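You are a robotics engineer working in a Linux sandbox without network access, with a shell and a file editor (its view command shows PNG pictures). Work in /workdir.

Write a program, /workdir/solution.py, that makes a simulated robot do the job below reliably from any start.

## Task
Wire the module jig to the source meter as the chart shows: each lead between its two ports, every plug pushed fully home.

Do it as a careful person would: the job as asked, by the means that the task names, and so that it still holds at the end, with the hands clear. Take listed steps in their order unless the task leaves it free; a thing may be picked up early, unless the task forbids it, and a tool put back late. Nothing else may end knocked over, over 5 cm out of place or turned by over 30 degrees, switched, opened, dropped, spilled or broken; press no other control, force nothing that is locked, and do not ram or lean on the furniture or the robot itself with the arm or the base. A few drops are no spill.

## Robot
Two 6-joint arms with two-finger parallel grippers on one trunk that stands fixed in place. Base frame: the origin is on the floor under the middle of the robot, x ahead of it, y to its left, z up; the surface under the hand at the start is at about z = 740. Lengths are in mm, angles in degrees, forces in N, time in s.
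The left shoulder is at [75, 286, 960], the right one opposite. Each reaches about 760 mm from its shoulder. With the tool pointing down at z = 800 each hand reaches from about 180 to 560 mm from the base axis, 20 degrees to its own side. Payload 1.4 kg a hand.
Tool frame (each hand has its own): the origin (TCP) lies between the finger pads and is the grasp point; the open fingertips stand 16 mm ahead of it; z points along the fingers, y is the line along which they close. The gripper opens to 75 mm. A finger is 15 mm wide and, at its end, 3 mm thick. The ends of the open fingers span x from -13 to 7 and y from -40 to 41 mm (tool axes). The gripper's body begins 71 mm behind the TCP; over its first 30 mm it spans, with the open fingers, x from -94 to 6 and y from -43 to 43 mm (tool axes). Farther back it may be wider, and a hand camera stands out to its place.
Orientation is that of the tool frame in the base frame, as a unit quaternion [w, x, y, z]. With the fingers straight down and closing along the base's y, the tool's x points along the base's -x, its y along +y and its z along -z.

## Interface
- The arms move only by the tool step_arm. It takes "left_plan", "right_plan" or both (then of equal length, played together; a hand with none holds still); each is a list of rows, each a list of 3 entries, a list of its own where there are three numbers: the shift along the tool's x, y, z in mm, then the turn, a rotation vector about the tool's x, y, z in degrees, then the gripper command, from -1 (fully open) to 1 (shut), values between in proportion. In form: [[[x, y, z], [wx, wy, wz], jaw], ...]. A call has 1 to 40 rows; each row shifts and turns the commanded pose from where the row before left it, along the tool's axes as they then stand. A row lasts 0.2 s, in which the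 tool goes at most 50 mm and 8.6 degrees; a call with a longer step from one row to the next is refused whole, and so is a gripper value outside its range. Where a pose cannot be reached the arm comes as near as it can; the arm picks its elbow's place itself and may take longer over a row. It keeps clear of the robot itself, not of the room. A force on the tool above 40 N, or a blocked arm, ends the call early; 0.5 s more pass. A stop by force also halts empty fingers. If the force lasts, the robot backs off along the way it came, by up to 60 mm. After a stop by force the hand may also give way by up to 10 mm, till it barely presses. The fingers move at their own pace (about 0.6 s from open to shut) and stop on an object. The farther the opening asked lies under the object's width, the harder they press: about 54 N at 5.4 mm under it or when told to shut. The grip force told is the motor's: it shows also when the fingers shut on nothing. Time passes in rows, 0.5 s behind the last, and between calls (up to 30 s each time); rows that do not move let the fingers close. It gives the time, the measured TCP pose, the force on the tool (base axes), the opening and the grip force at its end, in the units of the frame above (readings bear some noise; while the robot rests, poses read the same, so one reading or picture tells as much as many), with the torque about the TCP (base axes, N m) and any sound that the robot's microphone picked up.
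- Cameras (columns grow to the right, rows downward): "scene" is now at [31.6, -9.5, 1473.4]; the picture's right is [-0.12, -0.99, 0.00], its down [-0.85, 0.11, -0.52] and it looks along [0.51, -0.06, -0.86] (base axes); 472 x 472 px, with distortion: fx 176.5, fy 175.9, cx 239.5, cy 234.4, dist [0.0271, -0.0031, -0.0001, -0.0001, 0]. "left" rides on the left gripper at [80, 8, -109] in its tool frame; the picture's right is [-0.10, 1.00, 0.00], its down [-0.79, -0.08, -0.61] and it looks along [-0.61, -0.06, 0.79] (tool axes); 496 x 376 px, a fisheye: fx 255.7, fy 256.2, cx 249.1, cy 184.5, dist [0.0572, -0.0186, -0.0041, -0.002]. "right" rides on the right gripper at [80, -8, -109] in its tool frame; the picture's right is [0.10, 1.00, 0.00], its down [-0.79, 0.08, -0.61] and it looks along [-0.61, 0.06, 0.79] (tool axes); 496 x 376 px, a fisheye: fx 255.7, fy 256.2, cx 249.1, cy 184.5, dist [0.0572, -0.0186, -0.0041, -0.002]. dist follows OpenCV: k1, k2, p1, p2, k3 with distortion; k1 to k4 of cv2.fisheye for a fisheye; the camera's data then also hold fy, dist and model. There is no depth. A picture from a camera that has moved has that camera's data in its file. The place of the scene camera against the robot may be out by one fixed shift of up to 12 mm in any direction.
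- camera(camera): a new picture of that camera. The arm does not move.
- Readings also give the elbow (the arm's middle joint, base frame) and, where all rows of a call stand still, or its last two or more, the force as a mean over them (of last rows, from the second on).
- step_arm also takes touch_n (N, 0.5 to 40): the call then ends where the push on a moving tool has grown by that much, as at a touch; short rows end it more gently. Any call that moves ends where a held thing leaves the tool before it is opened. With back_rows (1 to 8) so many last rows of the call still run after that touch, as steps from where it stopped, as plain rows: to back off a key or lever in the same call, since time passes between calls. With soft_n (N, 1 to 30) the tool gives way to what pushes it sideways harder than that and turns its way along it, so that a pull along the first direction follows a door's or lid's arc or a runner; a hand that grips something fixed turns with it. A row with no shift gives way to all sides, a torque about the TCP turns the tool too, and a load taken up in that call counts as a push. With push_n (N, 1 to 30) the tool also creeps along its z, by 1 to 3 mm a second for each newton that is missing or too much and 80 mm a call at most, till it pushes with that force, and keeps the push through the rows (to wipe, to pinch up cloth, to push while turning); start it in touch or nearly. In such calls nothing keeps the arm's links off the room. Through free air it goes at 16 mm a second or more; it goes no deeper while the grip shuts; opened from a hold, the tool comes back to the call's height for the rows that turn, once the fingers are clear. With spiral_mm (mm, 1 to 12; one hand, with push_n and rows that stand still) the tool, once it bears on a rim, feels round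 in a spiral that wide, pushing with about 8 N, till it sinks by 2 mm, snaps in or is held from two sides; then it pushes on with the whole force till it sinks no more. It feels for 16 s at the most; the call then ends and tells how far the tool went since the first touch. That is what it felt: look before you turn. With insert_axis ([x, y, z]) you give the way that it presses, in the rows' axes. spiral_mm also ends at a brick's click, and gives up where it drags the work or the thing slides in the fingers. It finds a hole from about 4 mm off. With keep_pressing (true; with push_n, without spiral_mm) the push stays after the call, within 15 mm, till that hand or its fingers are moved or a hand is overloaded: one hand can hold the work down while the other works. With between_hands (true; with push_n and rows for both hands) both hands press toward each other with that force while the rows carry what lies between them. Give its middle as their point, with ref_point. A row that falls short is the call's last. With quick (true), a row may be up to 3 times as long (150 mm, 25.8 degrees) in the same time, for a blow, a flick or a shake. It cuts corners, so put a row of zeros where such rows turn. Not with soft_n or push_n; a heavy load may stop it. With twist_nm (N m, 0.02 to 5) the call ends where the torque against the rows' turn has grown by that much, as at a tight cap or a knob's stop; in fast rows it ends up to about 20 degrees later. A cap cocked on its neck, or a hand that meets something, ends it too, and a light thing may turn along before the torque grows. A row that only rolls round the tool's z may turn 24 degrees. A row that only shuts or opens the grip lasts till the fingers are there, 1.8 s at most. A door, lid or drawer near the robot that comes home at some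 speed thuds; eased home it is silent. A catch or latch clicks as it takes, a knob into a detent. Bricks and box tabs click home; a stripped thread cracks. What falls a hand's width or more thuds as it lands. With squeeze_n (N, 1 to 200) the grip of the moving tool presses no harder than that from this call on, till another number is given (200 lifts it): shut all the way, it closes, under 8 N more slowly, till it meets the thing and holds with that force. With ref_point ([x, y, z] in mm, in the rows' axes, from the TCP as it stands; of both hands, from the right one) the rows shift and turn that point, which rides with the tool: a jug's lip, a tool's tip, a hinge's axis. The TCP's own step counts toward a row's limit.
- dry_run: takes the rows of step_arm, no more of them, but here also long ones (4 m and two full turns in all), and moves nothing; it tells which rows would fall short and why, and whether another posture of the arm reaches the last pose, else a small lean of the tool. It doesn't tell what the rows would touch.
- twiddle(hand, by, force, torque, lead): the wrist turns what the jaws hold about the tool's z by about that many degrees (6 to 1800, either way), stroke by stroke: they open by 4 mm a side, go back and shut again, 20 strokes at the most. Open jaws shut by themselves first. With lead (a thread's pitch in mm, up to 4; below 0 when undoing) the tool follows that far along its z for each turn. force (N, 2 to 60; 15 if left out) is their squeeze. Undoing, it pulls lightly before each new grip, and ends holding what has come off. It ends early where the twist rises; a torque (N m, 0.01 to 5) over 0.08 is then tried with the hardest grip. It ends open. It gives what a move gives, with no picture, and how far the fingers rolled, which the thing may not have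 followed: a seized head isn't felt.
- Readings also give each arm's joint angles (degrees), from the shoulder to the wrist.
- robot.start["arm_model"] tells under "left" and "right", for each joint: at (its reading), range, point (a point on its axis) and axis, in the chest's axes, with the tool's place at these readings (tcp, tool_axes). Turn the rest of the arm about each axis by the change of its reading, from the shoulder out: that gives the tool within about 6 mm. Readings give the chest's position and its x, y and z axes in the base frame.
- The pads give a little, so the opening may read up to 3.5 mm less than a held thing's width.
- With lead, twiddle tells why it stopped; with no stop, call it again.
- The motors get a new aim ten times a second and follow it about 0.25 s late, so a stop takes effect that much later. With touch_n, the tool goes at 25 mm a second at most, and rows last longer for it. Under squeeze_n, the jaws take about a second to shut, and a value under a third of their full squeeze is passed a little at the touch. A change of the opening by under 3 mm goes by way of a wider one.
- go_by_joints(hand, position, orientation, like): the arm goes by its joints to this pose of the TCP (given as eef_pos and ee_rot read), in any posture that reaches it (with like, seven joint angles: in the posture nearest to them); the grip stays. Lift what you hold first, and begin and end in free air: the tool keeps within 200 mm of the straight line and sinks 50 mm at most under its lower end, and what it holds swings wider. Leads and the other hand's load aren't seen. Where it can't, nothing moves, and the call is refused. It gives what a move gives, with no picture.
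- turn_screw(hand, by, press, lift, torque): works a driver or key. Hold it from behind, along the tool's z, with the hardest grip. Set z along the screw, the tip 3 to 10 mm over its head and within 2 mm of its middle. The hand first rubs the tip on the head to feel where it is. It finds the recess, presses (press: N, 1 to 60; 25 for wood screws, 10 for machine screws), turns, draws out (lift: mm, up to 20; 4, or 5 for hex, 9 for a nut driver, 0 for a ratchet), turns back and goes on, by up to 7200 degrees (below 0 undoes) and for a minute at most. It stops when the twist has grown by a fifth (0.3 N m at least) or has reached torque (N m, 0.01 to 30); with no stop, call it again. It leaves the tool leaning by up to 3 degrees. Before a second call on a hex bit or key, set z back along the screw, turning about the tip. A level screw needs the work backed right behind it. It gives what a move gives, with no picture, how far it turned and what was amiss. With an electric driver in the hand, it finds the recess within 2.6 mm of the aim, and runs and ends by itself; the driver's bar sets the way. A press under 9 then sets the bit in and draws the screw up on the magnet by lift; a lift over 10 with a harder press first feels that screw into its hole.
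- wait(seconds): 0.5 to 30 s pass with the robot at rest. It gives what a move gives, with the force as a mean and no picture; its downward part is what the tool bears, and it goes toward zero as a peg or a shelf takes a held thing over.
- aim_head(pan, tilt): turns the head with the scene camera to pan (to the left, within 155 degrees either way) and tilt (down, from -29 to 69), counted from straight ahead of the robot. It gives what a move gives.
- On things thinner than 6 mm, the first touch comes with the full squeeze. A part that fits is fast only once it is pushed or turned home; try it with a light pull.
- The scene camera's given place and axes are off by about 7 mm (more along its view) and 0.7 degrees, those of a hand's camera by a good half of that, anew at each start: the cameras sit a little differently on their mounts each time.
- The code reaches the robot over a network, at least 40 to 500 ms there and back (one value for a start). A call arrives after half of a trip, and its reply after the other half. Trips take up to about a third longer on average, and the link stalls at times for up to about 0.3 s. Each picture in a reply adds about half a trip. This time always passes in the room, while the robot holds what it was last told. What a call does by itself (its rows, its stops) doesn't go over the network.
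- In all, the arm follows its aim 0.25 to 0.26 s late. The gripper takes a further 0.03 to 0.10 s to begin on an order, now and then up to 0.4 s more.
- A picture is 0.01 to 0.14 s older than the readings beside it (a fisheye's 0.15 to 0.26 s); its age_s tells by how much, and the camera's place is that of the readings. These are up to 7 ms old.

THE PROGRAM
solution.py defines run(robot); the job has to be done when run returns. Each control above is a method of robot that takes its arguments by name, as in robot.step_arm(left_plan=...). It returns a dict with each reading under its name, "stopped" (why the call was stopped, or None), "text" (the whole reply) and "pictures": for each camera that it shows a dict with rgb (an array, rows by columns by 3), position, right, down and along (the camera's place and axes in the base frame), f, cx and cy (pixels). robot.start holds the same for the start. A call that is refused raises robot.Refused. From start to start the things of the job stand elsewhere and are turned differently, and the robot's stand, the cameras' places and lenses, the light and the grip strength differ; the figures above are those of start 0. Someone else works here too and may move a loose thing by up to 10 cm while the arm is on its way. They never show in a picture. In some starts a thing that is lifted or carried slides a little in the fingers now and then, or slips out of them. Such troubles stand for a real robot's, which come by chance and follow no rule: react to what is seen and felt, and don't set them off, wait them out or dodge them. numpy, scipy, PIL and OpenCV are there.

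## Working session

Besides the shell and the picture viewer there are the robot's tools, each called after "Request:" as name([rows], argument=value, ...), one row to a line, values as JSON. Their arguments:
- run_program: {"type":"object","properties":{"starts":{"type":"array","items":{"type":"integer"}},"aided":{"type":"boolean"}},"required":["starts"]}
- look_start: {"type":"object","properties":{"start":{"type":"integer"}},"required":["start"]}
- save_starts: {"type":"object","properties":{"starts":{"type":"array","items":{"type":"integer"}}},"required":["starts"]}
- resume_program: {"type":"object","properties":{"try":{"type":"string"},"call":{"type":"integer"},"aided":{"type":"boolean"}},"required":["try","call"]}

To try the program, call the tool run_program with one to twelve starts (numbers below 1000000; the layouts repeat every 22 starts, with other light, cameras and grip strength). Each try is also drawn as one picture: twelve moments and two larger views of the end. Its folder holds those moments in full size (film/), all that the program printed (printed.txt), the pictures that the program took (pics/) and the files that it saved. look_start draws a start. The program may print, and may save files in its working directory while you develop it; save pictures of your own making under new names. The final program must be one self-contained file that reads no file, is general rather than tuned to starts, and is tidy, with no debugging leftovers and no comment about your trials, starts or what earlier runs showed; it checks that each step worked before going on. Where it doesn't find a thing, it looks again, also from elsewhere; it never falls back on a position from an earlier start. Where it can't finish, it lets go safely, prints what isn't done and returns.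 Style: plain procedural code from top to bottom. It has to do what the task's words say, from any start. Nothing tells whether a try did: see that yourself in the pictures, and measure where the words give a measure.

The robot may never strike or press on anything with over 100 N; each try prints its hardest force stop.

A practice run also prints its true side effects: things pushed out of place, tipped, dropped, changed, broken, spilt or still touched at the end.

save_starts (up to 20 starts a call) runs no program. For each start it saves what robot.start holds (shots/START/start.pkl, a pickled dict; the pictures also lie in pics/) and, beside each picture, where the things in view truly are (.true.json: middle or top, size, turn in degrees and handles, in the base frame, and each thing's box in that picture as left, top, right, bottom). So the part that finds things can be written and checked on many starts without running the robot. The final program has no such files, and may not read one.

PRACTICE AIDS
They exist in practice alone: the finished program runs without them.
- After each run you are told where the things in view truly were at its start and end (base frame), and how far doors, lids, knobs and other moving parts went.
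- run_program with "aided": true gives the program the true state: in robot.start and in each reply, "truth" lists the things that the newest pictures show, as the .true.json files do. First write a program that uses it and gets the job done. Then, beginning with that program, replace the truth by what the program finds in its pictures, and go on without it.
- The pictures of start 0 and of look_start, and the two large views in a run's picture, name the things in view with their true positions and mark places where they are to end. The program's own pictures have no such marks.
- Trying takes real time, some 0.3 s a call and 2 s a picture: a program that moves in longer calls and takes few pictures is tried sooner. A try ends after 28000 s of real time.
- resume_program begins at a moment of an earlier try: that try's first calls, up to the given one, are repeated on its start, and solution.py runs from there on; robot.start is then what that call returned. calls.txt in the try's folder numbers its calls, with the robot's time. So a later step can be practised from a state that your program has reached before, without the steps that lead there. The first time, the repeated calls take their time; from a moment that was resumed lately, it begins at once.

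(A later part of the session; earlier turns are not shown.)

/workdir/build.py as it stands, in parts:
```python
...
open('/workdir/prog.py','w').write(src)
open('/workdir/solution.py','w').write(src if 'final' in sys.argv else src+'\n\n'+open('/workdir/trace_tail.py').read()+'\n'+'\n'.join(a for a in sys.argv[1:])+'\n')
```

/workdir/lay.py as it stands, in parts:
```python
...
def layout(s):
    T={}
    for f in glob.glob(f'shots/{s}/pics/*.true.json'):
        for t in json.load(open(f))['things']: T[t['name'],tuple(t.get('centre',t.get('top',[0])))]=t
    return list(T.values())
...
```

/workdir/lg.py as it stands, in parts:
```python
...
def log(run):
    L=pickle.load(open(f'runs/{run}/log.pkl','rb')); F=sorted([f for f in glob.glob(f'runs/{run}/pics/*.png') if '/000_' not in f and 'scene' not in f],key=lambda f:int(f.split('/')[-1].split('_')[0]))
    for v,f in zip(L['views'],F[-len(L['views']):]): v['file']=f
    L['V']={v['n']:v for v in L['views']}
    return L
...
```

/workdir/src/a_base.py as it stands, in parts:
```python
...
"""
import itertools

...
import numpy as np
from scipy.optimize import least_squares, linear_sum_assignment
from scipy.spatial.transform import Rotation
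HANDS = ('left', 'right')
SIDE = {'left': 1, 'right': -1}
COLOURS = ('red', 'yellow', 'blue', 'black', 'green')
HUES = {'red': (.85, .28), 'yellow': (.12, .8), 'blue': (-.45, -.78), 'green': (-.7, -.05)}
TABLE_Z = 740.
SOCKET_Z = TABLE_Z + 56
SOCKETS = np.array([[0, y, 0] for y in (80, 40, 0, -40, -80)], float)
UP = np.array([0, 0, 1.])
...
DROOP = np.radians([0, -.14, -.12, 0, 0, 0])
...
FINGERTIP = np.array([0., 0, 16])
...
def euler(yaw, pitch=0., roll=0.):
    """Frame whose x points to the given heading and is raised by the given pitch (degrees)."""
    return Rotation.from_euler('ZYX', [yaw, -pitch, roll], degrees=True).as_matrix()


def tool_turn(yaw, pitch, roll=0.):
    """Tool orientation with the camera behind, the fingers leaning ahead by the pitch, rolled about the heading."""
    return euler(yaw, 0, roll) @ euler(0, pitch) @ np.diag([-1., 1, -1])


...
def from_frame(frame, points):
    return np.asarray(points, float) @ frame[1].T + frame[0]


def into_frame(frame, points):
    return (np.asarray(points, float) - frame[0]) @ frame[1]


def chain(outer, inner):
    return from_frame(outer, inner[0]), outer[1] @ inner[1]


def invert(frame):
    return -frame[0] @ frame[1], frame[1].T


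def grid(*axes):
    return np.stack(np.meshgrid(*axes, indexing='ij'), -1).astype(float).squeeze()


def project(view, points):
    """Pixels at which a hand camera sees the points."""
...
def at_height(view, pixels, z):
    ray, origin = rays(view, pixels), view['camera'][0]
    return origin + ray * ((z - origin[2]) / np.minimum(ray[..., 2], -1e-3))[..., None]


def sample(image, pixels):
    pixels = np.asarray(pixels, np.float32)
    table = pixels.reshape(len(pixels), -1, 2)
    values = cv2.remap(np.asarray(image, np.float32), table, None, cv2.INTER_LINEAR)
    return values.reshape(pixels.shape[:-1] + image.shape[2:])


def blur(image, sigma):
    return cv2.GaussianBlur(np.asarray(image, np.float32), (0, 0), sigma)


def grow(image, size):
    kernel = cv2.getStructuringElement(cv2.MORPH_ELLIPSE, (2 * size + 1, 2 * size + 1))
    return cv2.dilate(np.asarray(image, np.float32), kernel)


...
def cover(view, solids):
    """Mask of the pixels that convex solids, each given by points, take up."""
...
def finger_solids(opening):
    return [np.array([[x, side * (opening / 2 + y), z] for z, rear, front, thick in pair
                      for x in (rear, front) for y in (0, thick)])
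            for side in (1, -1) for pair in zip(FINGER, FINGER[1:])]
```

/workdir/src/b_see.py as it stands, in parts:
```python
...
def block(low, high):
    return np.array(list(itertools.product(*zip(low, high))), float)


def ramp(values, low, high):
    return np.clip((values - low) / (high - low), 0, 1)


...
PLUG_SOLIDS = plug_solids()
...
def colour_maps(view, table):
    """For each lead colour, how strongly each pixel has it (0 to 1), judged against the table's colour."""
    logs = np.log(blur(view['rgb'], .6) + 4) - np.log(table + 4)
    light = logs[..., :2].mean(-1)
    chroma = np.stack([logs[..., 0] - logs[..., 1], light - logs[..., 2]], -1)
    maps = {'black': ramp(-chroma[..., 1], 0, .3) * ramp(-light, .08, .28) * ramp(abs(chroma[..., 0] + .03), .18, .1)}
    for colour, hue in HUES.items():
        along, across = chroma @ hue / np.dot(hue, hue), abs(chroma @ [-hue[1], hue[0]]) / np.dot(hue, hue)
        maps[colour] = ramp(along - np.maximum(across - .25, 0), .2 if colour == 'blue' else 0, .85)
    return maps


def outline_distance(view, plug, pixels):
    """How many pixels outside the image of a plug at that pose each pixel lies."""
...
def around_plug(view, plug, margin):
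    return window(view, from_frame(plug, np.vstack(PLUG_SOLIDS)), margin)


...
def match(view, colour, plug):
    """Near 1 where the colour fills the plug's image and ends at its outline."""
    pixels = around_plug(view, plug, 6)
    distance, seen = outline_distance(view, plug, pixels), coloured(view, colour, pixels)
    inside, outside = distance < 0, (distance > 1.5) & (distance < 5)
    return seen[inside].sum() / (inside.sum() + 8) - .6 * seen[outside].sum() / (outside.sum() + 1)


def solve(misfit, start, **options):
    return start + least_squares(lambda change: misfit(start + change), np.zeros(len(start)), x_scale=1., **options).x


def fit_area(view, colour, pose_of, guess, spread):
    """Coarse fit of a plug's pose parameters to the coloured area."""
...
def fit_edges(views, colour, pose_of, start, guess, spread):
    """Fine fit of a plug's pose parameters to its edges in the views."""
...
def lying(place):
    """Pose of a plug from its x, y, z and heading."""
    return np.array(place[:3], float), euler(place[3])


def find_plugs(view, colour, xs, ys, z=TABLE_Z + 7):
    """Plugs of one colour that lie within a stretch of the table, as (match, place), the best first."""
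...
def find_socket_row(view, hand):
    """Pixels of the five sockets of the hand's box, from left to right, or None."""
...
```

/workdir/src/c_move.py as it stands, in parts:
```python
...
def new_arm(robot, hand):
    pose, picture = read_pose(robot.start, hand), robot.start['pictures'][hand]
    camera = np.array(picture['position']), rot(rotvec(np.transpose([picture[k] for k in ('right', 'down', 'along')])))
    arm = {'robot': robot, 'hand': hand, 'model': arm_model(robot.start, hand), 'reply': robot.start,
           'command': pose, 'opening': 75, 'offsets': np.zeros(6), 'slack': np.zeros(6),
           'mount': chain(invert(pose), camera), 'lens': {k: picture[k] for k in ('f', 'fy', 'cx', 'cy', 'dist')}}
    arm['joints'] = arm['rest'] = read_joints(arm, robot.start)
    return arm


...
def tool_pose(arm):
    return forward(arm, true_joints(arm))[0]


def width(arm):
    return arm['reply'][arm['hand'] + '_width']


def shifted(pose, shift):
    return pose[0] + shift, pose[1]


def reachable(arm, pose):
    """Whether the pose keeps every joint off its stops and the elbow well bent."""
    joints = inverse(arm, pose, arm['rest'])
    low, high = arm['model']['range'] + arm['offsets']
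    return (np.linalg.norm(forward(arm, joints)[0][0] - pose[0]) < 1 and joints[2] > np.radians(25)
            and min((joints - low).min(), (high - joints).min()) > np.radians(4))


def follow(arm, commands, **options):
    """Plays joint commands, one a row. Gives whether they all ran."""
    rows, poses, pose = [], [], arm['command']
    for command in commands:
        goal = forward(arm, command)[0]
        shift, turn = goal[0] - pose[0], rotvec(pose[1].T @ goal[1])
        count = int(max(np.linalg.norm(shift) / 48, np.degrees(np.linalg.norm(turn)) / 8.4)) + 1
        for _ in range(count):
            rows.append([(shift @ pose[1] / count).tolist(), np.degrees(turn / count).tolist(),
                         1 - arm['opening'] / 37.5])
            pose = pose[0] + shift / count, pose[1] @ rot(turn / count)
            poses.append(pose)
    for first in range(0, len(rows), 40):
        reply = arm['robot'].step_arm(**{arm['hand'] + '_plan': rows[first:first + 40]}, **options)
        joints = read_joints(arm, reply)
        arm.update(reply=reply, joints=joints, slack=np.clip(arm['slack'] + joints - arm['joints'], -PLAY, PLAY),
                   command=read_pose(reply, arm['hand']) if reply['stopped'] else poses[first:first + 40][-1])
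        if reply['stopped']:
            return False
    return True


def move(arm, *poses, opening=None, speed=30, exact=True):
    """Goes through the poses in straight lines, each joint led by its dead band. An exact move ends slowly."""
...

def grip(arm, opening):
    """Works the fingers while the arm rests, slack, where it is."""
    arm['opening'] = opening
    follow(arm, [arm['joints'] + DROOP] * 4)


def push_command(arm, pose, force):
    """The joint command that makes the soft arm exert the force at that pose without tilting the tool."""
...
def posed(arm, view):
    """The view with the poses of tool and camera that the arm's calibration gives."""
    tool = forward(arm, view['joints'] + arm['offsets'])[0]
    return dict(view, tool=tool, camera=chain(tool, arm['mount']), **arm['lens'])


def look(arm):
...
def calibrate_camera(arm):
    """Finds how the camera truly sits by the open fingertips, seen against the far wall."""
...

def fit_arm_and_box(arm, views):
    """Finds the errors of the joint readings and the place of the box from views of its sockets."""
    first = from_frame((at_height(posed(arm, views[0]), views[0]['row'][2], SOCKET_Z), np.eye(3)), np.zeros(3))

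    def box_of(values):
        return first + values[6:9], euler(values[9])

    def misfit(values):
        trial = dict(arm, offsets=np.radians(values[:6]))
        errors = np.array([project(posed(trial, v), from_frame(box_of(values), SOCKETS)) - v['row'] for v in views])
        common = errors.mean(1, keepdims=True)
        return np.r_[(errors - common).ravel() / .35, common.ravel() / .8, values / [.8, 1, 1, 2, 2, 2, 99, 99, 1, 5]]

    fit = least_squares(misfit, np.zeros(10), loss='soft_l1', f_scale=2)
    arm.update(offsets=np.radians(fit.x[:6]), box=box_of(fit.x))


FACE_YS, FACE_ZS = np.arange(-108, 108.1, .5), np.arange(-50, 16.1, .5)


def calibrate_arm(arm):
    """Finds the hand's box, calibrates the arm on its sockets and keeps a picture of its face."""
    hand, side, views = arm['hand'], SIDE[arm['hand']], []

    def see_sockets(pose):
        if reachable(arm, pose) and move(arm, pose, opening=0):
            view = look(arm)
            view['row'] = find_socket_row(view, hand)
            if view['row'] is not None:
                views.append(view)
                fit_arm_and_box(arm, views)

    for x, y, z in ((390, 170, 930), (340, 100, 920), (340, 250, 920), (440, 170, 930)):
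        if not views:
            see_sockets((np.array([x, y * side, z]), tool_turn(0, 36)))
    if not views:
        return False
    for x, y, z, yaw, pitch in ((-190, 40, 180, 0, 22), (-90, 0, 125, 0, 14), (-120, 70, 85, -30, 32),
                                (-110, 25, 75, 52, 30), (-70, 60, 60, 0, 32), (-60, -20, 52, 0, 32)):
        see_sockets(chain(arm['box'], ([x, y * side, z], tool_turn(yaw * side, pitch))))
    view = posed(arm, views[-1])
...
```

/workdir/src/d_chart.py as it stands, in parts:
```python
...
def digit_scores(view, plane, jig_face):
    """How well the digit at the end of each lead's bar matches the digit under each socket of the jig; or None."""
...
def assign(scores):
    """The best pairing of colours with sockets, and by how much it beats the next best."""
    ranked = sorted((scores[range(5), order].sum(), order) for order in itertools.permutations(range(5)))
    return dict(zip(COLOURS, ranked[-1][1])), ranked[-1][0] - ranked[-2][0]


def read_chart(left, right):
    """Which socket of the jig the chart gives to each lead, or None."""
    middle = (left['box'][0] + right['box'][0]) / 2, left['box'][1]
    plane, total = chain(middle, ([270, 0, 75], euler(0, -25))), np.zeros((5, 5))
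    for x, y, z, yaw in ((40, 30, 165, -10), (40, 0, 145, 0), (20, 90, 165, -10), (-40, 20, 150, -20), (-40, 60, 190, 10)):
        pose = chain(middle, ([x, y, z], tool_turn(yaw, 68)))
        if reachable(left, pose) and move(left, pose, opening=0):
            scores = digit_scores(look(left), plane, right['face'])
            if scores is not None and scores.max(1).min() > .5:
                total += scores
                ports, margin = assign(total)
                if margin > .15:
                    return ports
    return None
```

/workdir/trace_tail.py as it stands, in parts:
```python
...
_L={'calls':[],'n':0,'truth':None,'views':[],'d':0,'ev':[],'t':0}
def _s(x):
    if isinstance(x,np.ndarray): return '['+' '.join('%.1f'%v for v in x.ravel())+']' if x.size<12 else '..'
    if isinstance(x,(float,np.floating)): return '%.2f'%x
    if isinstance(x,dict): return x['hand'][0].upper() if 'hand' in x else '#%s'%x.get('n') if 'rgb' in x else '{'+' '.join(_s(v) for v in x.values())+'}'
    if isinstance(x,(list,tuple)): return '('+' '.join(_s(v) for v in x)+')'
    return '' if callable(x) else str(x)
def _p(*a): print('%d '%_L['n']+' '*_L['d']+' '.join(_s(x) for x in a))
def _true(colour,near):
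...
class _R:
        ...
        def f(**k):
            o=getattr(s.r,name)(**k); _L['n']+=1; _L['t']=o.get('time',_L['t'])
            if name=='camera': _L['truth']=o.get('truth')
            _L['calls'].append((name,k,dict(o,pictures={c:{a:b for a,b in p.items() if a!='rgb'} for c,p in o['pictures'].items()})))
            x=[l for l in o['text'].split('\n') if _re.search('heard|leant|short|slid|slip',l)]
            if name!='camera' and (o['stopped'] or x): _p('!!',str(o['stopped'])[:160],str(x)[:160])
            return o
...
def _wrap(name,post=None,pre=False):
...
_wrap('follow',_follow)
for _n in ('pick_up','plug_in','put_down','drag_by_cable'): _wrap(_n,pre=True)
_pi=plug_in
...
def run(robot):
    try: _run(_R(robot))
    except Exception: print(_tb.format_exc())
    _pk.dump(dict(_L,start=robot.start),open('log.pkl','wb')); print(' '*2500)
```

```bash
cd /workdir && cp -r src src_v1 && python - <<'E'
import re
def sub(f,a,b,n=1):
    s=open(f).read(); assert a in s,(f,a); open(f,'w').write(s.replace(a,b,n))
sub('src/a_base.py','least_squares, linear_sum_assignment','least_squares')
sub('src/b_see.py','''        maps[colour] = ramp(along - np.maximum(across - .25, 0), .2 if colour == 'blue' else 0, .85)
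    return maps''','''        maps[colour] = ramp(along - np.maximum(across - .25, 0), .2 if colour == 'blue' else 0, .85)
    maps['bare'] = ramp(np.linalg.norm(chroma, axis=-1), .18, .1)
    return maps''')
sub('src/b_see.py','"""For each lead colour, how strongly each pixel has it (0 to 1), judged against the table\'s colour."""','"""How strongly each pixel has each lead\'s colour, or the bare table\'s (0 to 1)."""')
sub('src/b_see.py','''def solve(misfit''','''def bare_around(view, plug):
    """How much of what surrounds a plug is bare table."""
    pixels = around_plug(view, plug, 10)
    columns, rows = pixels[abs(outline_distance(view, plug, pixels) - 6) < 4].T
    return view['bare'][rows, columns].sum() / (len(rows) + 1)


def solve(misfit''')
sub('src/c_move.py','''        arm.update(reply=reply, joints''','''        arm['snaps'] += 'snap' in reply['text']
        arm.update(reply=reply, joints''')
sub('src/c_move.py',"'slack': np.zeros(6),\n","'slack': np.zeros(6), 'snaps': 0, 'filled': [],\n")
sub('src/c_move.py','''def grip(arm, opening):
    """Works the fingers while the arm rests, slack, where it is."""
    arm['opening'] = opening
    follow(arm, [arm['joints'] + DROOP] * 4)
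''','''def rest(arm, rows=1):
    """Lets the arm go slack where it is, and takes new readings."""
    follow(arm, [arm['joints'] + DROOP] * rows)


def grip(arm, opening):
    arm['opening'] = opening
    rest(arm, 4)
''')
s=open('src/c_move.py').read()
s=s[:s.index('def fit_arm_and_box')]+'''def fit_arm_and_box(arm, views):
    """Finds the errors of the joint readings and the place of the box. Gives whether all the views agree on them."""
    first = at_height(posed(arm, views[0]), views[0]['row'][2], SOCKET_Z)

    def box_of(values):
        return first + values[6:9], euler(values[9])

    def misfit(values):
        trial = dict(arm, offsets=np.radians(values[:6]))
        errors = np.array([project(posed(trial, v), from_frame(box_of(values), SOCKETS)) - v['row'] for v in views])
        common = errors.mean(1, keepdims=True)
        return np.r_[(errors - common).ravel() / .35, common.ravel() / .8, values / [.8, 1, 1, 2, 2, 2, 99, 99, 1, 5]]

    fit = least_squares(misfit, np.zeros(10), loss='soft_l1', f_scale=2)
    if abs(fit.fun).max() > 8:
        return False
    arm.update(offsets=np.radians(fit.x[:6]), box=box_of(fit.x))
    return True


FACE_YS, FACE_ZS = np.arange(-108, 108.1, .5), np.arange(-50, 16.1, .5)


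def calibrate_arm(arm):
    """Finds the hand's box, calibrates the arm on its sockets and keeps a picture of its face."""
    hand, side, views = arm['hand'], SIDE[arm['hand']], []

    def see_sockets(pose):
        if not (reachable(arm, pose) and move(arm, pose, opening=0)):
            return False
        view = look(arm)
        view['row'] = find_socket_row(view, hand)
        if view['row'] is None or not fit_arm_and_box(arm, views + [view]):
            return False
        views.append(view)
        return True

    def see_from(x, y, z, yaw, pitch):
        return see_sockets(chain(arm['box'], ([x, y * side, z], tool_turn(yaw * side, pitch))))

    if not any(see_sockets((np.array([x, y * side, z]), tool_turn(0, 36)))
               for x, y, z in ((390, 170, 930), (340, 100, 920), (340, 250, 920), (440, 170, 930))):
        return False
    for station in ((-190, 40, 180, 0, 22), (-90, 0, 125, 0, 14), (-120, 70, 85, -30, 32), (-110, 25, 75, 52, 30),
                    (-70, 60, 60, 0, 32)):
        see_from(*station)
    if not any(see_from(x, y, z, 0, 32) for x, y, z in ((-60, -20, 52), (-65, 20, 58), (-85, 0, 70))):
        return False
    view = posed(arm, views[-1])
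    plane = from_frame(arm['box'], grid([0], FACE_YS, FACE_ZS))
    sockets = project(view, from_frame(arm['box'], SOCKETS))
    trim = cv2.estimateAffinePartial2D(sockets, view['row'])[0]
    arm['face'] = sample(view['rgb'], project(view, plane) @ trim[:, :2].T + trim[:, 2])
    return len(views) > 3
'''
open('src/c_move.py','w').write(s)
sub('src/d_chart.py','''def read_chart(left, right):
    """Which socket of the jig the chart gives to each lead, or None."""
    middle = (left['box'][0] + right['box'][0]) / 2, left['box'][1]
    plane, total = chain(middle, ([270, 0, 75], euler(0, -25))), np.zeros((5, 5))
    for x, y, z, yaw in ((40, 30, 165, -10), (40, 0, 145, 0), (20, 90, 165, -10), (-40, 20, 150, -20), (-40, 60, 190, 10)):
        pose = chain(middle, ([x, y, z], tool_turn(yaw, 68)))
        if reachable(left, pose) and move(left, pose, opening=0):
            scores = digit_scores(look(left), plane, right['face'])
            if scores is not None and scores.max(1).min() > .5:
                total += scores
                ports, margin = assign(total)
                if margin > .15:
                    return ports
    return None''','''def read_chart(left, right):
    """Which socket of the jig the chart gives to each lead, or None."""
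    middle = (left['box'][0] + right['box'][0]) / 2, right['box'][1]
    plane, total = chain(middle, ([270, 0, 75], euler(0, -25))), np.zeros((5, 5))
    for x, y, z, yaw in ((20, -30, 170, 10), (20, 0, 195, 0), (0, -80, 180, 10), (-40, -20, 185, 20), (-40, -60, 215, -10),
                         (40, -50, 150, 0)):
        pose = chain(middle, ([x, y, z], tool_turn(yaw, 68)))
        if reachable(right, pose) and move(right, pose, opening=0):
            scores = digit_scores(look(right), plane, right['face'].min(2))
            if scores is not None and scores.max(1).min() > .68:
                total += scores
                ports, margin = assign(total)
                if margin > .2:
                    return ports
    return None


def read_meter(arm):
    """Which socket of the meter bears each lead's colour."""
    maps = colour_maps({'rgb': arm['face']}, arm['table'])
    rings = [abs(np.linalg.norm(grid(FACE_YS, FACE_ZS) - socket[1:], axis=-1) - 5.5) < 1.5 for socket in SOCKETS]
    return assign(np.array([[maps[c][ring].mean() * (c in HUES) for ring in rings] for c in COLOURS]))[0]''')
E
cat > src/e_task.py <<'E'
from d_chart import *
# ---------------------------------------------------------------- surveying the table

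BOX = np.array([(0, -112, -56), (135, 112, 27)])
BENCH_X, BENCH_Y = (-265, 60), 330          # the bench, from a box: along its x, and outward


def seated(arm, colour, depth=18.):
    """Pose of a plug whose pin is that deep in its socket."""
    return chain(arm['box'], (SOCKETS[arm['ports'][colour]] + [depth - 34, 0, 0], np.eye(3)))


def lookout(arm, variant=0):
    x, y, z, yaw, pitch = ((-200, 45, 175, 0, 10), (-130, 110, 130, -12, 2), (-130, 10, 130, 12, 2))[variant % 3]
    side = SIDE[arm['hand']]
    return chain(arm['box'], ([x, y * side, z], tool_turn(yaw * side, pitch)))


def rise(arm, height=880):
    pose = tool_pose(arm)
    return shifted(pose, UP * max(height - pose[0][2], 0))


def go_to_lookout(arm, variant=0):
    goal = lookout(arm, variant)
    if np.linalg.norm(tool_pose(arm)[0] - goal[0]) > 20:
        if tool_pose(arm)[0][2] < 840:
            move(arm, rise(arm, 850), exact=False)
        move(arm, rise(arm), goal, opening=0)


def learn_table_colour(arm):
    go_to_lookout(arm)
    view = look(arm)
    spots = from_frame(arm['box'], grid(np.arange(-200, -40, 5), np.arange(-150, 150, 5), [TABLE_Z - SOCKET_Z]))
    arm['table'] = np.median(sample(view['rgb'], project(view, spots)).reshape(-1, 3), 0)


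def boxes(arm, arms):
    """Both boxes as blocks (frame, low corner, high corner). An arm knows the other's box less exactly."""
    return [(a['box'], *(BOX + (a is not arm) * np.array([(-20, -8, 0), (20, 8, 0)]))) for a in arms]


def look_at_table(arm, arms):
    """A view in which the boxes and the plugs in them are masked."""
    view = look(arm)
    solids = [from_frame(frame, block((low[0], y, low[2]), (high[0], y + 16, high[2])))
              for frame, low, high in boxes(arm, arms) for y in range(low[1], high[1], 16)]
    solids += [from_frame(seated(a, c), PLUG_SOLIDS[0] * (1.1 if a is arm else 2.5)) for a in arms for c in a['filled']]
    solids = [s for s in solids if into_frame(view['camera'], s)[:, 2].min() > 0]
    view['open'] &= grow(cover(view, solids), 2) == 0
    return view


def survey(arms, variant):
    """Looks at the table from both hands and gives the loose plugs, each with the arm whose box it is for."""
    seen = {colour: [] for colour in COLOURS if any(colour not in arm['filled'] for arm in arms)}
    for arm in arms:
        go_to_lookout(arm, variant)
    for arm in arms:
        rest(arm)
        view = look_at_table(arm, arms)
        x, y, side = *arm['box'][0][:2], SIDE[arm['hand']]
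        for colour in seen:
            for score, place in find_plugs(view, colour, x + np.array(BENCH_X), sorted([y - 240 * side, y + BENCH_Y * side])):
                if score > .5 and bare_around(view, lying(place)) > .35:
                    seen[colour].append((score - abs(place[1] - view['camera'][0][1]) / 1500, place))
    plugs = []
    for colour in seen:
        waiting, places = [arm for arm in arms if colour not in arm['filled']], []
        for _, place in sorted(seen[colour], key=lambda s: -s[0]):
            if len(places) < len(waiting) and all(np.linalg.norm(place[:2] - p[:2]) > 70 for p in places):
                places.append(place)
        places.sort(key=lambda p: -p[1])
        if len(places) == 1:
            waiting.sort(key=lambda arm: abs(arm['box'][0][1] - places[0][1]))
        plugs += [{'colour': colour, 'arm': arm, 'place': place} for arm, place in zip(waiting, places)]
    return plugs


# ---------------------------------------------------------------- choosing a grasp

def make_grasps():
    """Ways to grip a lying plug, the best first. 'along' is where on the plug the fingertips stand.

    Only a grip at the rear keeps the fingers off the box when the plug is home; the others serve to lay it elsewhere.
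    """
    grasps = []
    for yaw, pitch, roll in itertools.product(range(-30, 31, 10), (32, 26, 20, 12), range(-30, 31, 10)):
        way = {'yaw': yaw, 'pitch': pitch, 'roll': roll}
        cost, wider = abs(yaw) + 1.3 * (32 - pitch) + abs(roll), .25 * abs(yaw)
        grasps += [dict(way, along=-8 + abs(yaw) / 7, opening=26 + wider, cost=cost, rear=True),
                   dict(way, along=-8 + abs(yaw) / 7, opening=20 + wider, cost=cost + 25, rear=True),
                   dict(way, along=7, opening=21 + wider, cost=cost / 2 + 120, rear=False),
                   dict(way, along=-36, opening=13 + wider, cost=cost / 2 + 150, rear=False)]
    return sorted(grasps, key=lambda grasp: grasp['cost'])


GRASPS = make_grasps()


@functools.lru_cache(None)
def gripper_points(opening):
    fingers = [np.linspace(s[:4], s[4:], 6).reshape(-1, 3) for s in finger_solids(opening)]
    sides = [np.linspace(f[1::4], f[3::4], 7).reshape(-1, 3) for f in fingers]
    body = grid(np.linspace(-94, 14, 10), [-46, 0, 46], [-110, -62]).reshape(-1, 3)
    camera = grid([62, 80, 98], [-24, -8, 8, 24], [-130, -110, -92]).reshape(-1, 3)
    return np.vstack(fingers + sides + [body, camera])


def plug_block(pose):
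    return pose, (-28, -7, -7), (16, 7, 7)


def filled_block(arm, colour):
    return seated(arm, colour), (-42, -7, -8), (16, 7, 7)


def obstacles(arm, arms):
    """The boxes, the wall on the left and the plugs that are in place."""
    wall = arms[0]['box'], (-900, BENCH_Y - 10, -900), (900, 900, 900)
    return boxes(arm, arms) + [wall] + [filled_block(a, c) for a in arms for c in a['filled']]


def clear(pose, opening, blocks, margin):
    points = from_frame(pose, gripper_points(opening))
    for frame, low, high in blocks:
        local = into_frame(frame, points)
        if np.linalg.norm(local - np.clip(local, low, high), axis=1).min() < margin:
            return False
    return True


def grasp_pose(place, grasp, height=0.):
    """Tool pose over a lying plug, the lower fingertip that high above the plug's underside."""
    turn = tool_turn(place[3] + grasp['yaw'], grasp['pitch'], grasp['roll'])
    half = grasp['opening'] / 2 + 1
    lowest = (block((-5, -half, 16), (5, half, 16)) @ turn[2]).min()
    position = from_frame(lying(place), [grasp['along'], 0, 0]) - turn @ (FINGERTIP - [0, 0, 1])
    return np.r_[position[:2], place[2] - 7 + height - lowest], turn


def choose_grasp(arm, place, blocks, neighbours):
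    """The best grasp that the arm reaches without touching the blocks or the neighbouring plugs, or None."""
    near = [plug_block(lying(p)) for p in neighbours if np.linalg.norm(p[:2] - place[:2]) < 90]
    for grasp in GRASPS:
        pose, opening = grasp_pose(place, grasp), grasp['opening']
        if (all(clear(shifted(pose, h * UP), opening, blocks, 5 if grasp['rear'] else 2.5) for h in (0, 25, 50))
                and clear(pose, opening, near, 1) and reachable(arm, pose)):
            return grasp
    return None


# ---------------------------------------------------------------- picking up and laying down

def in_hand(hold):
    """Pose of a held plug in the tool frame, from its place beside the fingertips and its pitch."""
    turn = tool_turn(0, hold[3]).T
    return FINGERTIP + turn @ hold[:3], turn


def measure_hold(view, colour, hold, spread):
    def pose_of(values):
        return chain(view['tool'], in_hand(values))

    found = fit_edges([view], colour, pose_of, fit_area(view, colour, pose_of, hold, spread), hold, spread)
    return found, match(view, colour, pose_of(found))


def hover_over(arm, arms, plug, neighbours):
    """Looks at a plug from close above. Gives its place, the grasp for it and the view; or None if it has gone."""
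    colour, place, spread = plug['colour'], plug['place'], (25, 25, 1.5, 15)
    hover = shifted(grasp_pose(place, plug['grasp'], 62), -8 * arm['box'][1][:, 0])
    if not move(arm, rise(arm), shifted(hover, 50 * UP), hover, opening=28):
        return None
    view = look_at_table(arm, arms)
    found = fit_edges([view], colour, lying, fit_area(view, colour, lying, place, spread), place, spread)
    if match(view, colour, lying(found)) < .5:
        return None
    grasp = choose_grasp(arm, found, obstacles(arm, arms), [p + (found - place) * [1, 1, 0, 0] for p in neighbours])
    return (found, grasp, view) if grasp else None


def pick_up(arm, arms, colour, place, grasp, first_view):
    """Steers the fingers onto a lying plug by sight and lifts it. Gives how it is held, or None."""
    if not move(arm, grasp_pose(place, grasp, 20), opening=grasp['opening']):
        return None
    view = look_at_table(arm, arms)
    place = fit_edges([view], colour, lying, fit_area(view, colour, lying, place, (8, 8, .2, 2)), place, (25, 25, 1.5, 10))
    place = fit_edges([first_view, view], colour, lying, place, place, (8, 8, 3, 5))
    goal = fit_edges([view], colour, lying, place, place, (5, 5, .05, 1))
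    if match(view, colour, lying(goal)) < .45:
        return None
    for attempt in range(3):
        pose = grasp_pose(goal, grasp, -1.5)
        via = [shifted(tool_pose(arm), 4 * UP)] if attempt else []
        if not move(arm, *via, shifted(pose, (5 if attempt else 18) * UP), pose, speed=6):
            return None
        view = look_at_table(arm, arms)
        goal = fit_edges([view], colour, lying, fit_area(view, colour, lying, goal, (8, 8, .2, 5)), goal, (8, 8, .5, 5))
        miss = (grasp_pose(goal, grasp)[0] - view['tool'][0]) @ lying(goal)[1]
        if abs(miss[0]) < 3 and abs(miss[1]) < 4 and miss[2] > -7:
            break
    grip(arm, 0)
    if width(arm) > 14.5:
        grip(arm, grasp['opening'])
        move(arm, grasp_pose(goal, grasp, 5))
        grip(arm, 0)
    tool = tool_pose(arm)
    miss = (grasp_pose(goal, grasp)[0] - tool[0]) @ lying(goal)[1]
    hold = np.array([miss[0] - grasp['along'], 0, min(goal[2] - from_frame(tool, FINGERTIP)[2], 4.3),
                     np.degrees(np.arctan2(-tool[1][2, 0], -tool[1][2, 2]))])
    if not 1 < width(arm) < 15.5 or not move(arm, shifted(tool, 35 * UP), speed=15, exact=False):
        return None
    if not grasp['rear']:
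        return hold
    found, score = measure_hold(look(arm), colour, hold, (5, .5, 1, 2))
    return found if score > .45 else hold


def let_go(arm):
    grip(arm, width(arm) + 11)
    pose = tool_pose(arm)
    move(arm, shifted(pose, 30 * UP + 8 * pose[1][:, 0]), speed=12, exact=False)


def lay_down(arm, hold, spot):
    """Sets the held plug on the table at the spot."""
    def tool_at(yaw):
        return chain(lying((*spot[:3], yaw)), invert(in_hand(hold)))

    yaw = next((a for a in np.linspace(spot[3], 0, 8) if reachable(arm, tool_at(a))), 0)
    move(arm, shifted(tool_pose(arm), -30 * arm['box'][1][:, 0]), shifted(tool_at(yaw), 35 * UP),
         shifted(tool_at(yaw), 2 * UP), speed=20)


# ---------------------------------------------------------------- plugging in

def detail(face, valid):
    """The fine contrast of a picture of a box's face."""
    logs, weight = np.log(face.min(2) + 8), valid.astype(np.float32)
    return np.clip(blur(logs, 1) - blur(logs * weight, 6) / (blur(weight, 6) + 1e-3), -.25, .25) * weight


def socket_drift(arm, view, colour, plug):
    """How far the face, around the socket, appears from where the arm's readings put it (box frame), or None."""
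    plugs = [plug] + [seated(arm, c) for c in arm['filled']]
    hidden = grow(~view['open'] | cover(view, [from_frame(p, s) for p in plugs for s in PLUG_SOLIDS]), 2)
    pixels = project(view, from_frame(arm['box'], grid([0], FACE_YS, FACE_ZS)))
    near = np.exp(-((grid(FACE_YS, FACE_ZS) - SOCKETS[arm['ports'][colour], 1:]) ** 2).sum(-1) / (2 * 45 ** 2))
    valid = sample(1 - hidden, pixels) > .9
    seen = detail(sample(view['rgb'], pixels), valid)
    known = np.pad(detail(arm['face'], np.ones_like(valid)), 20)
    weight = (near * valid).astype(np.float32)
    score = cv2.matchTemplate(known, seen * weight, cv2.TM_CCORR) / np.sqrt(
        abs(cv2.matchTemplate(known ** 2, weight, cv2.TM_CCORR)) * (seen ** 2 * weight).sum() + 1e-6)
    cell = np.unravel_index(score.argmax(), score.shape)
    return np.r_[0, (20 - np.array(cell)) / 2] if score.max() > .35 else None


def holding_well(arm, hold):
    return 12 < width(arm) < 14.6 and -4 < hold[0] < 19


def plug_in(arm, colour, hold):
    """Brings the held plug to its socket and pushes it in. Gives whether the pin went in; if not, it is still held."""
    axes, drift, snaps = arm['box'][1], np.zeros(3), arm['snaps']

    def tool_at(depth, aside=(0, 0, 0)):
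        return chain(shifted(seated(arm, colour, depth), axes @ (drift + aside)), invert(in_hand(hold)))

    def pin():
        tip = from_frame(chain(tool_pose(arm), in_hand(hold)), [34, 0, 0])
        return into_frame(arm['box'], tip) - SOCKETS[arm['ports'][colour]] - drift

    def push(depth, forces):
        return follow(arm, [push_command(arm, tool_at(depth, aside), f * axes[:, 0]) for f in forces])

    if not move(arm, rise(arm, 850), shifted(tool_at(-45), 45 * UP), shifted(tool_at(-26), 25 * UP), tool_at(-22)):
        return False
    for aside in np.array([[0, 0, 0], [0, 0, 2.5], [0, 0, -2.5], [0, 2.5, 0], [0, -2.5, 0], [0, 0, 5], [0, 0, -5]]):
        for depth in (-10, -3):
            view = look(arm)
            found, score = measure_hold(view, colour, hold, (5, .5, 2, 4))
            if score > max(match(view, colour, chain(view['tool'], in_hand(hold))) + .15, .6):
                hold[:] = found
            found = socket_drift(arm, view, colour, chain(view['tool'], in_hand(hold)))
            drift = drift if found is None else found
            if not holding_well(arm, hold) or not move(arm, tool_at(depth, aside)):
                return False
        for _ in range(3):
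            if np.linalg.norm((pin() - aside)[1:]) > 1.2 and pin()[0] < 0:
                move(arm, tool_at(-2, aside))
        push(3, (.5, 1, 2, 3, 3))
        if pin()[0] > 2:
            push(10, (3, 5, 7, 8, 8))
        if pin()[0] > 6:
            for force in (18, 24):
                if arm['snaps'] == snaps:
                    push(18, (8, 11, 14, 16, force, force, force, force, 12, 6, 2, 0))
            return True
        if not move(arm, tool_at(-16)):
            return False
    return False


# ---------------------------------------------------------------- the job

def other_end(plug, plugs, arms):
    """Where the lead's other plug is, as far as is known."""
    ends = [p['place'] for p in plugs if p is not plug and p['colour'] == plug['colour']]
    ends += [seated(a, plug['colour'], -10)[0] for a in arms if a is not plug['arm']]
    return ends[0][:2]


def neighbours_of(plug, plugs):
    return [p['place'] for p in plugs if p is not plug]


def free_spot(plug, plugs, arms):
    """A place on the open table, within the lead's reach, from which the plug is easy to pick up."""
    arm, end = plug['arm'], other_end(plug, plugs, arms)
    side = SIDE[arm['hand']]
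    local = grid(np.arange(-190, -100, 10), side * np.arange(-40, 200, 10), [TABLE_Z + 7 - SOCKET_Z]).reshape(-1, 3)
    spots = from_frame(arm['box'], local)
    cost = abs(np.linalg.norm(spots[:, :2] - end, axis=1) - 455) + .4 * abs(local[:, 0] + 120)
    for place in neighbours_of(plug, plugs):
        cost += 300 * ramp(np.linalg.norm(into_frame(lying(place), spots)[:, :2] / [85, 42], axis=1), 1, 0)
    return np.r_[spots[cost.argmin()], 80 * side]


def choose_plug(plugs, arms, tries):
    """The plug to take next, or None. Its 'direct' tells whether it may go to its socket without walling in another."""
    def grasp_for(plug, extra=()):
        return choose_grasp(plug['arm'], plug['place'], obstacles(plug['arm'], arms) + list(extra), neighbours_of(plug, plugs))

    for plug in plugs:
        plug['grasp'] = grasp_for(plug)
    options = [plug for plug in plugs if plug['grasp']]
    for plug in options:
        arm, colour = plug['arm'], plug['colour']
        near = [p for p in plugs if p is not plug and np.linalg.norm(p['place'][:3] - seated(arm, colour)[0]) < 180]
        plug['direct'] = plug['grasp']['rear'] and all(grasp_for(p, [filled_block(arm, colour)]) for p in near)
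        drag = max(np.linalg.norm(other_end(plug, plugs, arms) - seated(arm, colour, -30)[0][:2]) - 440, 0)
        plug['cost'] = (2 * drag - into_frame(arm['box'], plug['place'][:3])[0] + 150 * tries[arm['hand'], colour]
                        + 100 * (not plug['direct']) + .5 * plug['grasp']['cost']
                        - 60 * any(colour in a['filled'] for a in arms))
    return min(options, key=lambda plug: plug['cost'], default=None)


def serve(plug, plugs, arms):
    """Takes a plug to its socket or, failing that, to a better place on the table."""
    arm, colour = plug['arm'], plug['colour']
    sight = hover_over(arm, arms, plug, neighbours_of(plug, plugs))
    if sight is None:
        return
    hold = pick_up(arm, arms, colour, *sight)
    if hold is not None:
        if plug['direct'] and sight[1]['rear'] and holding_well(arm, hold) and plug_in(arm, colour, hold):
            arm['filled'].append(colour)
        elif width(arm) > 1:
            lay_down(arm, hold, free_spot(plug, plugs, arms))
    let_go(arm)


def run(robot):
    arms = left, right = [new_arm(robot, hand) for hand in HANDS]
    for arm in arms:
        move(arm, (np.array([280, 290 * SIDE[arm['hand']], 990]), tool_turn(0, 10)), exact=False)
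    for arm in arms:
        if not (calibrate_camera(arm) and calibrate_arm(arm)):
            print('Not done: calibration')
            return
        learn_table_colour(arm)
    left['ports'], right['ports'] = read_meter(left), read_chart(left, right)
    if right['ports'] is None:
        print('Not done: chart')
        return
    tries, variant = collections.Counter(), 0
    for turn in range(ROUNDS):
        if all(len(arm['filled']) == 5 for arm in arms) or variant > 3:
            break
        plugs = survey(arms, variant)
        plug = choose_plug(plugs, arms, tries)
        variant = 0 if plug else variant + 1
        if plug:
            tries[plug['arm']['hand'], plug['colour']] += 1 if plug['direct'] else .2
            serve(plug, plugs, arms)
    for arm in arms:
        go_to_lookout(arm)
    for arm in arms:
        for y in (40, -40):
            move(arm, chain(arm['box'], ([-45, y, 70], tool_turn(0, 8))))
            look(arm)
        go_to_lookout(arm)
    robot.camera(camera='scene')
    print('filled', [arm['filled'] for arm in arms])

ROUNDS = 20
E
sed -i 's/^import itertools/import collections\nimport functools\nimport itertools/' src/a_base.py
python - <<'E'
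s=open('/workdir/trace_tail.py').read()
s=s.replace("for _n in ('pick_up','plug_in','put_down','drag_by_cable'): _wrap(_n,pre=True)","""for _n in ('hover_over','pick_up','plug_in','lay_down','push_home'): _wrap(_n,pre=True)
_wrap('read_chart'); _wrap('read_meter'); _wrap('digit_scores',lambda o,*a:_p('digits',None if o is None else (o.argmax(1),100*o.max(1))))
def _sum(o,plug,plugs,arms):
    a=plug['arm']; _L['sum'].append('%s%s%s@%d'%(a['hand'][0].upper(),plug['colour'][:3],('+' if a['snaps']>_L['sn'].get(a['hand'],0) else '?') if plug['colour'] in a['filled'] else '-' if plug['direct'] else '~',_L['n'])); _L['sn'][a['hand']]=a['snaps']
_L['sum']=[]; _L['sn']={}; _wrap('serve',_sum)
def _final():
    T=_L['truth']
    if not T: return ''
    return ' '.join('%s(%d,%d,%d)'%(t['name'][:3],*t['centre']) for t in T if t['name'].endswith('plug') and not (abs(t['centre'][2]-796)<2 and min(abs(t['centre'][0]-x) for x in (475,525))<1.1))""")
s=s.replace("""def _p(*a): print('%d '%_L['n']+' '*_L['d']+' '.join(_s(x) for x in a))""","""_F=[]
def _p(*a): _F.append('%d '%_L['n']+' '*_L['d']+' '.join(_s(x) for x in a))""")
s=s.replace("""open('log.pkl','wb')); print(' '*2500)""","""open('log.pkl','wb')); open('trace.txt','w').write('\\n'.join(_F)+'\\n'); print(' '.join(_L['sum']),'t=%d'%_L['t'],'OUT:',_final())""")
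open('/workdir/trace_tail.py','w').write(s)
E
python build.py && cat > t10.py <<'E'
from lg import *
from lay import layout
import time
L=log('013_start10')
arms=[dict(L['arms'][h],filled=[]) for h in HANDS]
print([a['box'][0] for a in arms])
for a,y in zip(arms,(103,-237)): a['box']=np.array([541,y,796.]),np.eye(3); a['offsets']=np.zeros(6)
T=layout(19); plugs=[]
for t in T:
    if t['name'].endswith('plug'):
        c=t['centre']; l=c[1]>0
        plugs.append(dict(colour=t['name'].split()[0],arm=arms[0 if l else 1],place=np.array([*c,90 if l else -90.])))
t0=time.time(); p=choose_plug(plugs,arms,collections.Counter()); print(time.time()-t0)
for q in plugs: print(q['colour'],q['place'],q['grasp'],q.get('direct'),q.get('cost'),free_spot(q,plugs,arms))
E
python t10.py
```

```text
[array([461. ,  94.9, 796.5]), array([ 485.9, -231.4,  795.6])]
0.44760990142822266
red [425. 137. 747.  90.] {'yaw': -10, 'pitch': 26, 'roll': 0, 'along': -6.571428571428571, 'opening': 28.5, 'cost': 17.8, 'rear': True} True 359.0436173133156 [421.  73. 747.  80.]
red [ 525. -372.  747.  -90.] {'yaw': 0, 'pitch': 32, 'roll': 30, 'along': -8.0, 'opening': 26.0, 'cost': 30.0, 'rear': True} True 31.0 [ 411. -317.  747.  -80.]
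yellow [406. 361. 747.  90.] {'yaw': 0, 'pitch': 32, 'roll': 0, 'along': -8.0, 'opening': 26.0, 'cost': 0.0, 'rear': True} True 135.0 [401. 293. 747.  80.]
yellow [ 520. -145.  747.  -90.] {'yaw': 10, 'pitch': 32, 'roll': 30, 'along': -6.571428571428571, 'opening': 28.5, 'cost': 40.0, 'rear': True} True 206.68637745740966 [ 421. -197.  747.  -80.]
blue [437. 241. 747.  90.] {'yaw': 0, 'pitch': 32, 'roll': 0, 'along': -8.0, 'opening': 26.0, 'cost': 0.0, 'rear': True} True 104.0 [381. 173. 747.  80.]
blue [ 448. -278.  747.  -90.] {'yaw': 0, 'pitch': 32, 'roll': 0, 'along': -8.0, 'opening': 26.0, 'cost': 0.0, 'rear': True} True 252.08421217916703 [ 421. -217.  747.  -80.]
black [475. 116. 747.  90.] {'yaw': -10, 'pitch': 26, 'roll': 0, 'along': -6.571428571428571, 'opening': 28.5, 'cost': 17.8, 'rear': True} True 127.67435642281671 [401.  63. 747.  80.]
black [ 458. -403.  747.  -90.] {'yaw': 0, 'pitch': 32, 'roll': 0, 'along': -8.0, 'opening': 26.0, 'cost': 0.0, 'rear': True} True 83.0 [ 411. -337.  747.  -80.]
green [501. 240. 747.  90.] {'yaw': 0, 'pitch': 26, 'roll': -10, 'along': -8.0, 'opening': 26.0, 'cost': 17.8, 'rear': True} True 48.9 [381. 163. 747.  80.]
green [ 494. -280.  747.  -90.] {'yaw': 0, 'pitch': 32, 'roll': 10, 'along': -8.0, 'opening': 26.0, 'cost': 10.0, 'rear': True} True 127.20678389550812 [ 421. -207.  747.  -80.]
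```

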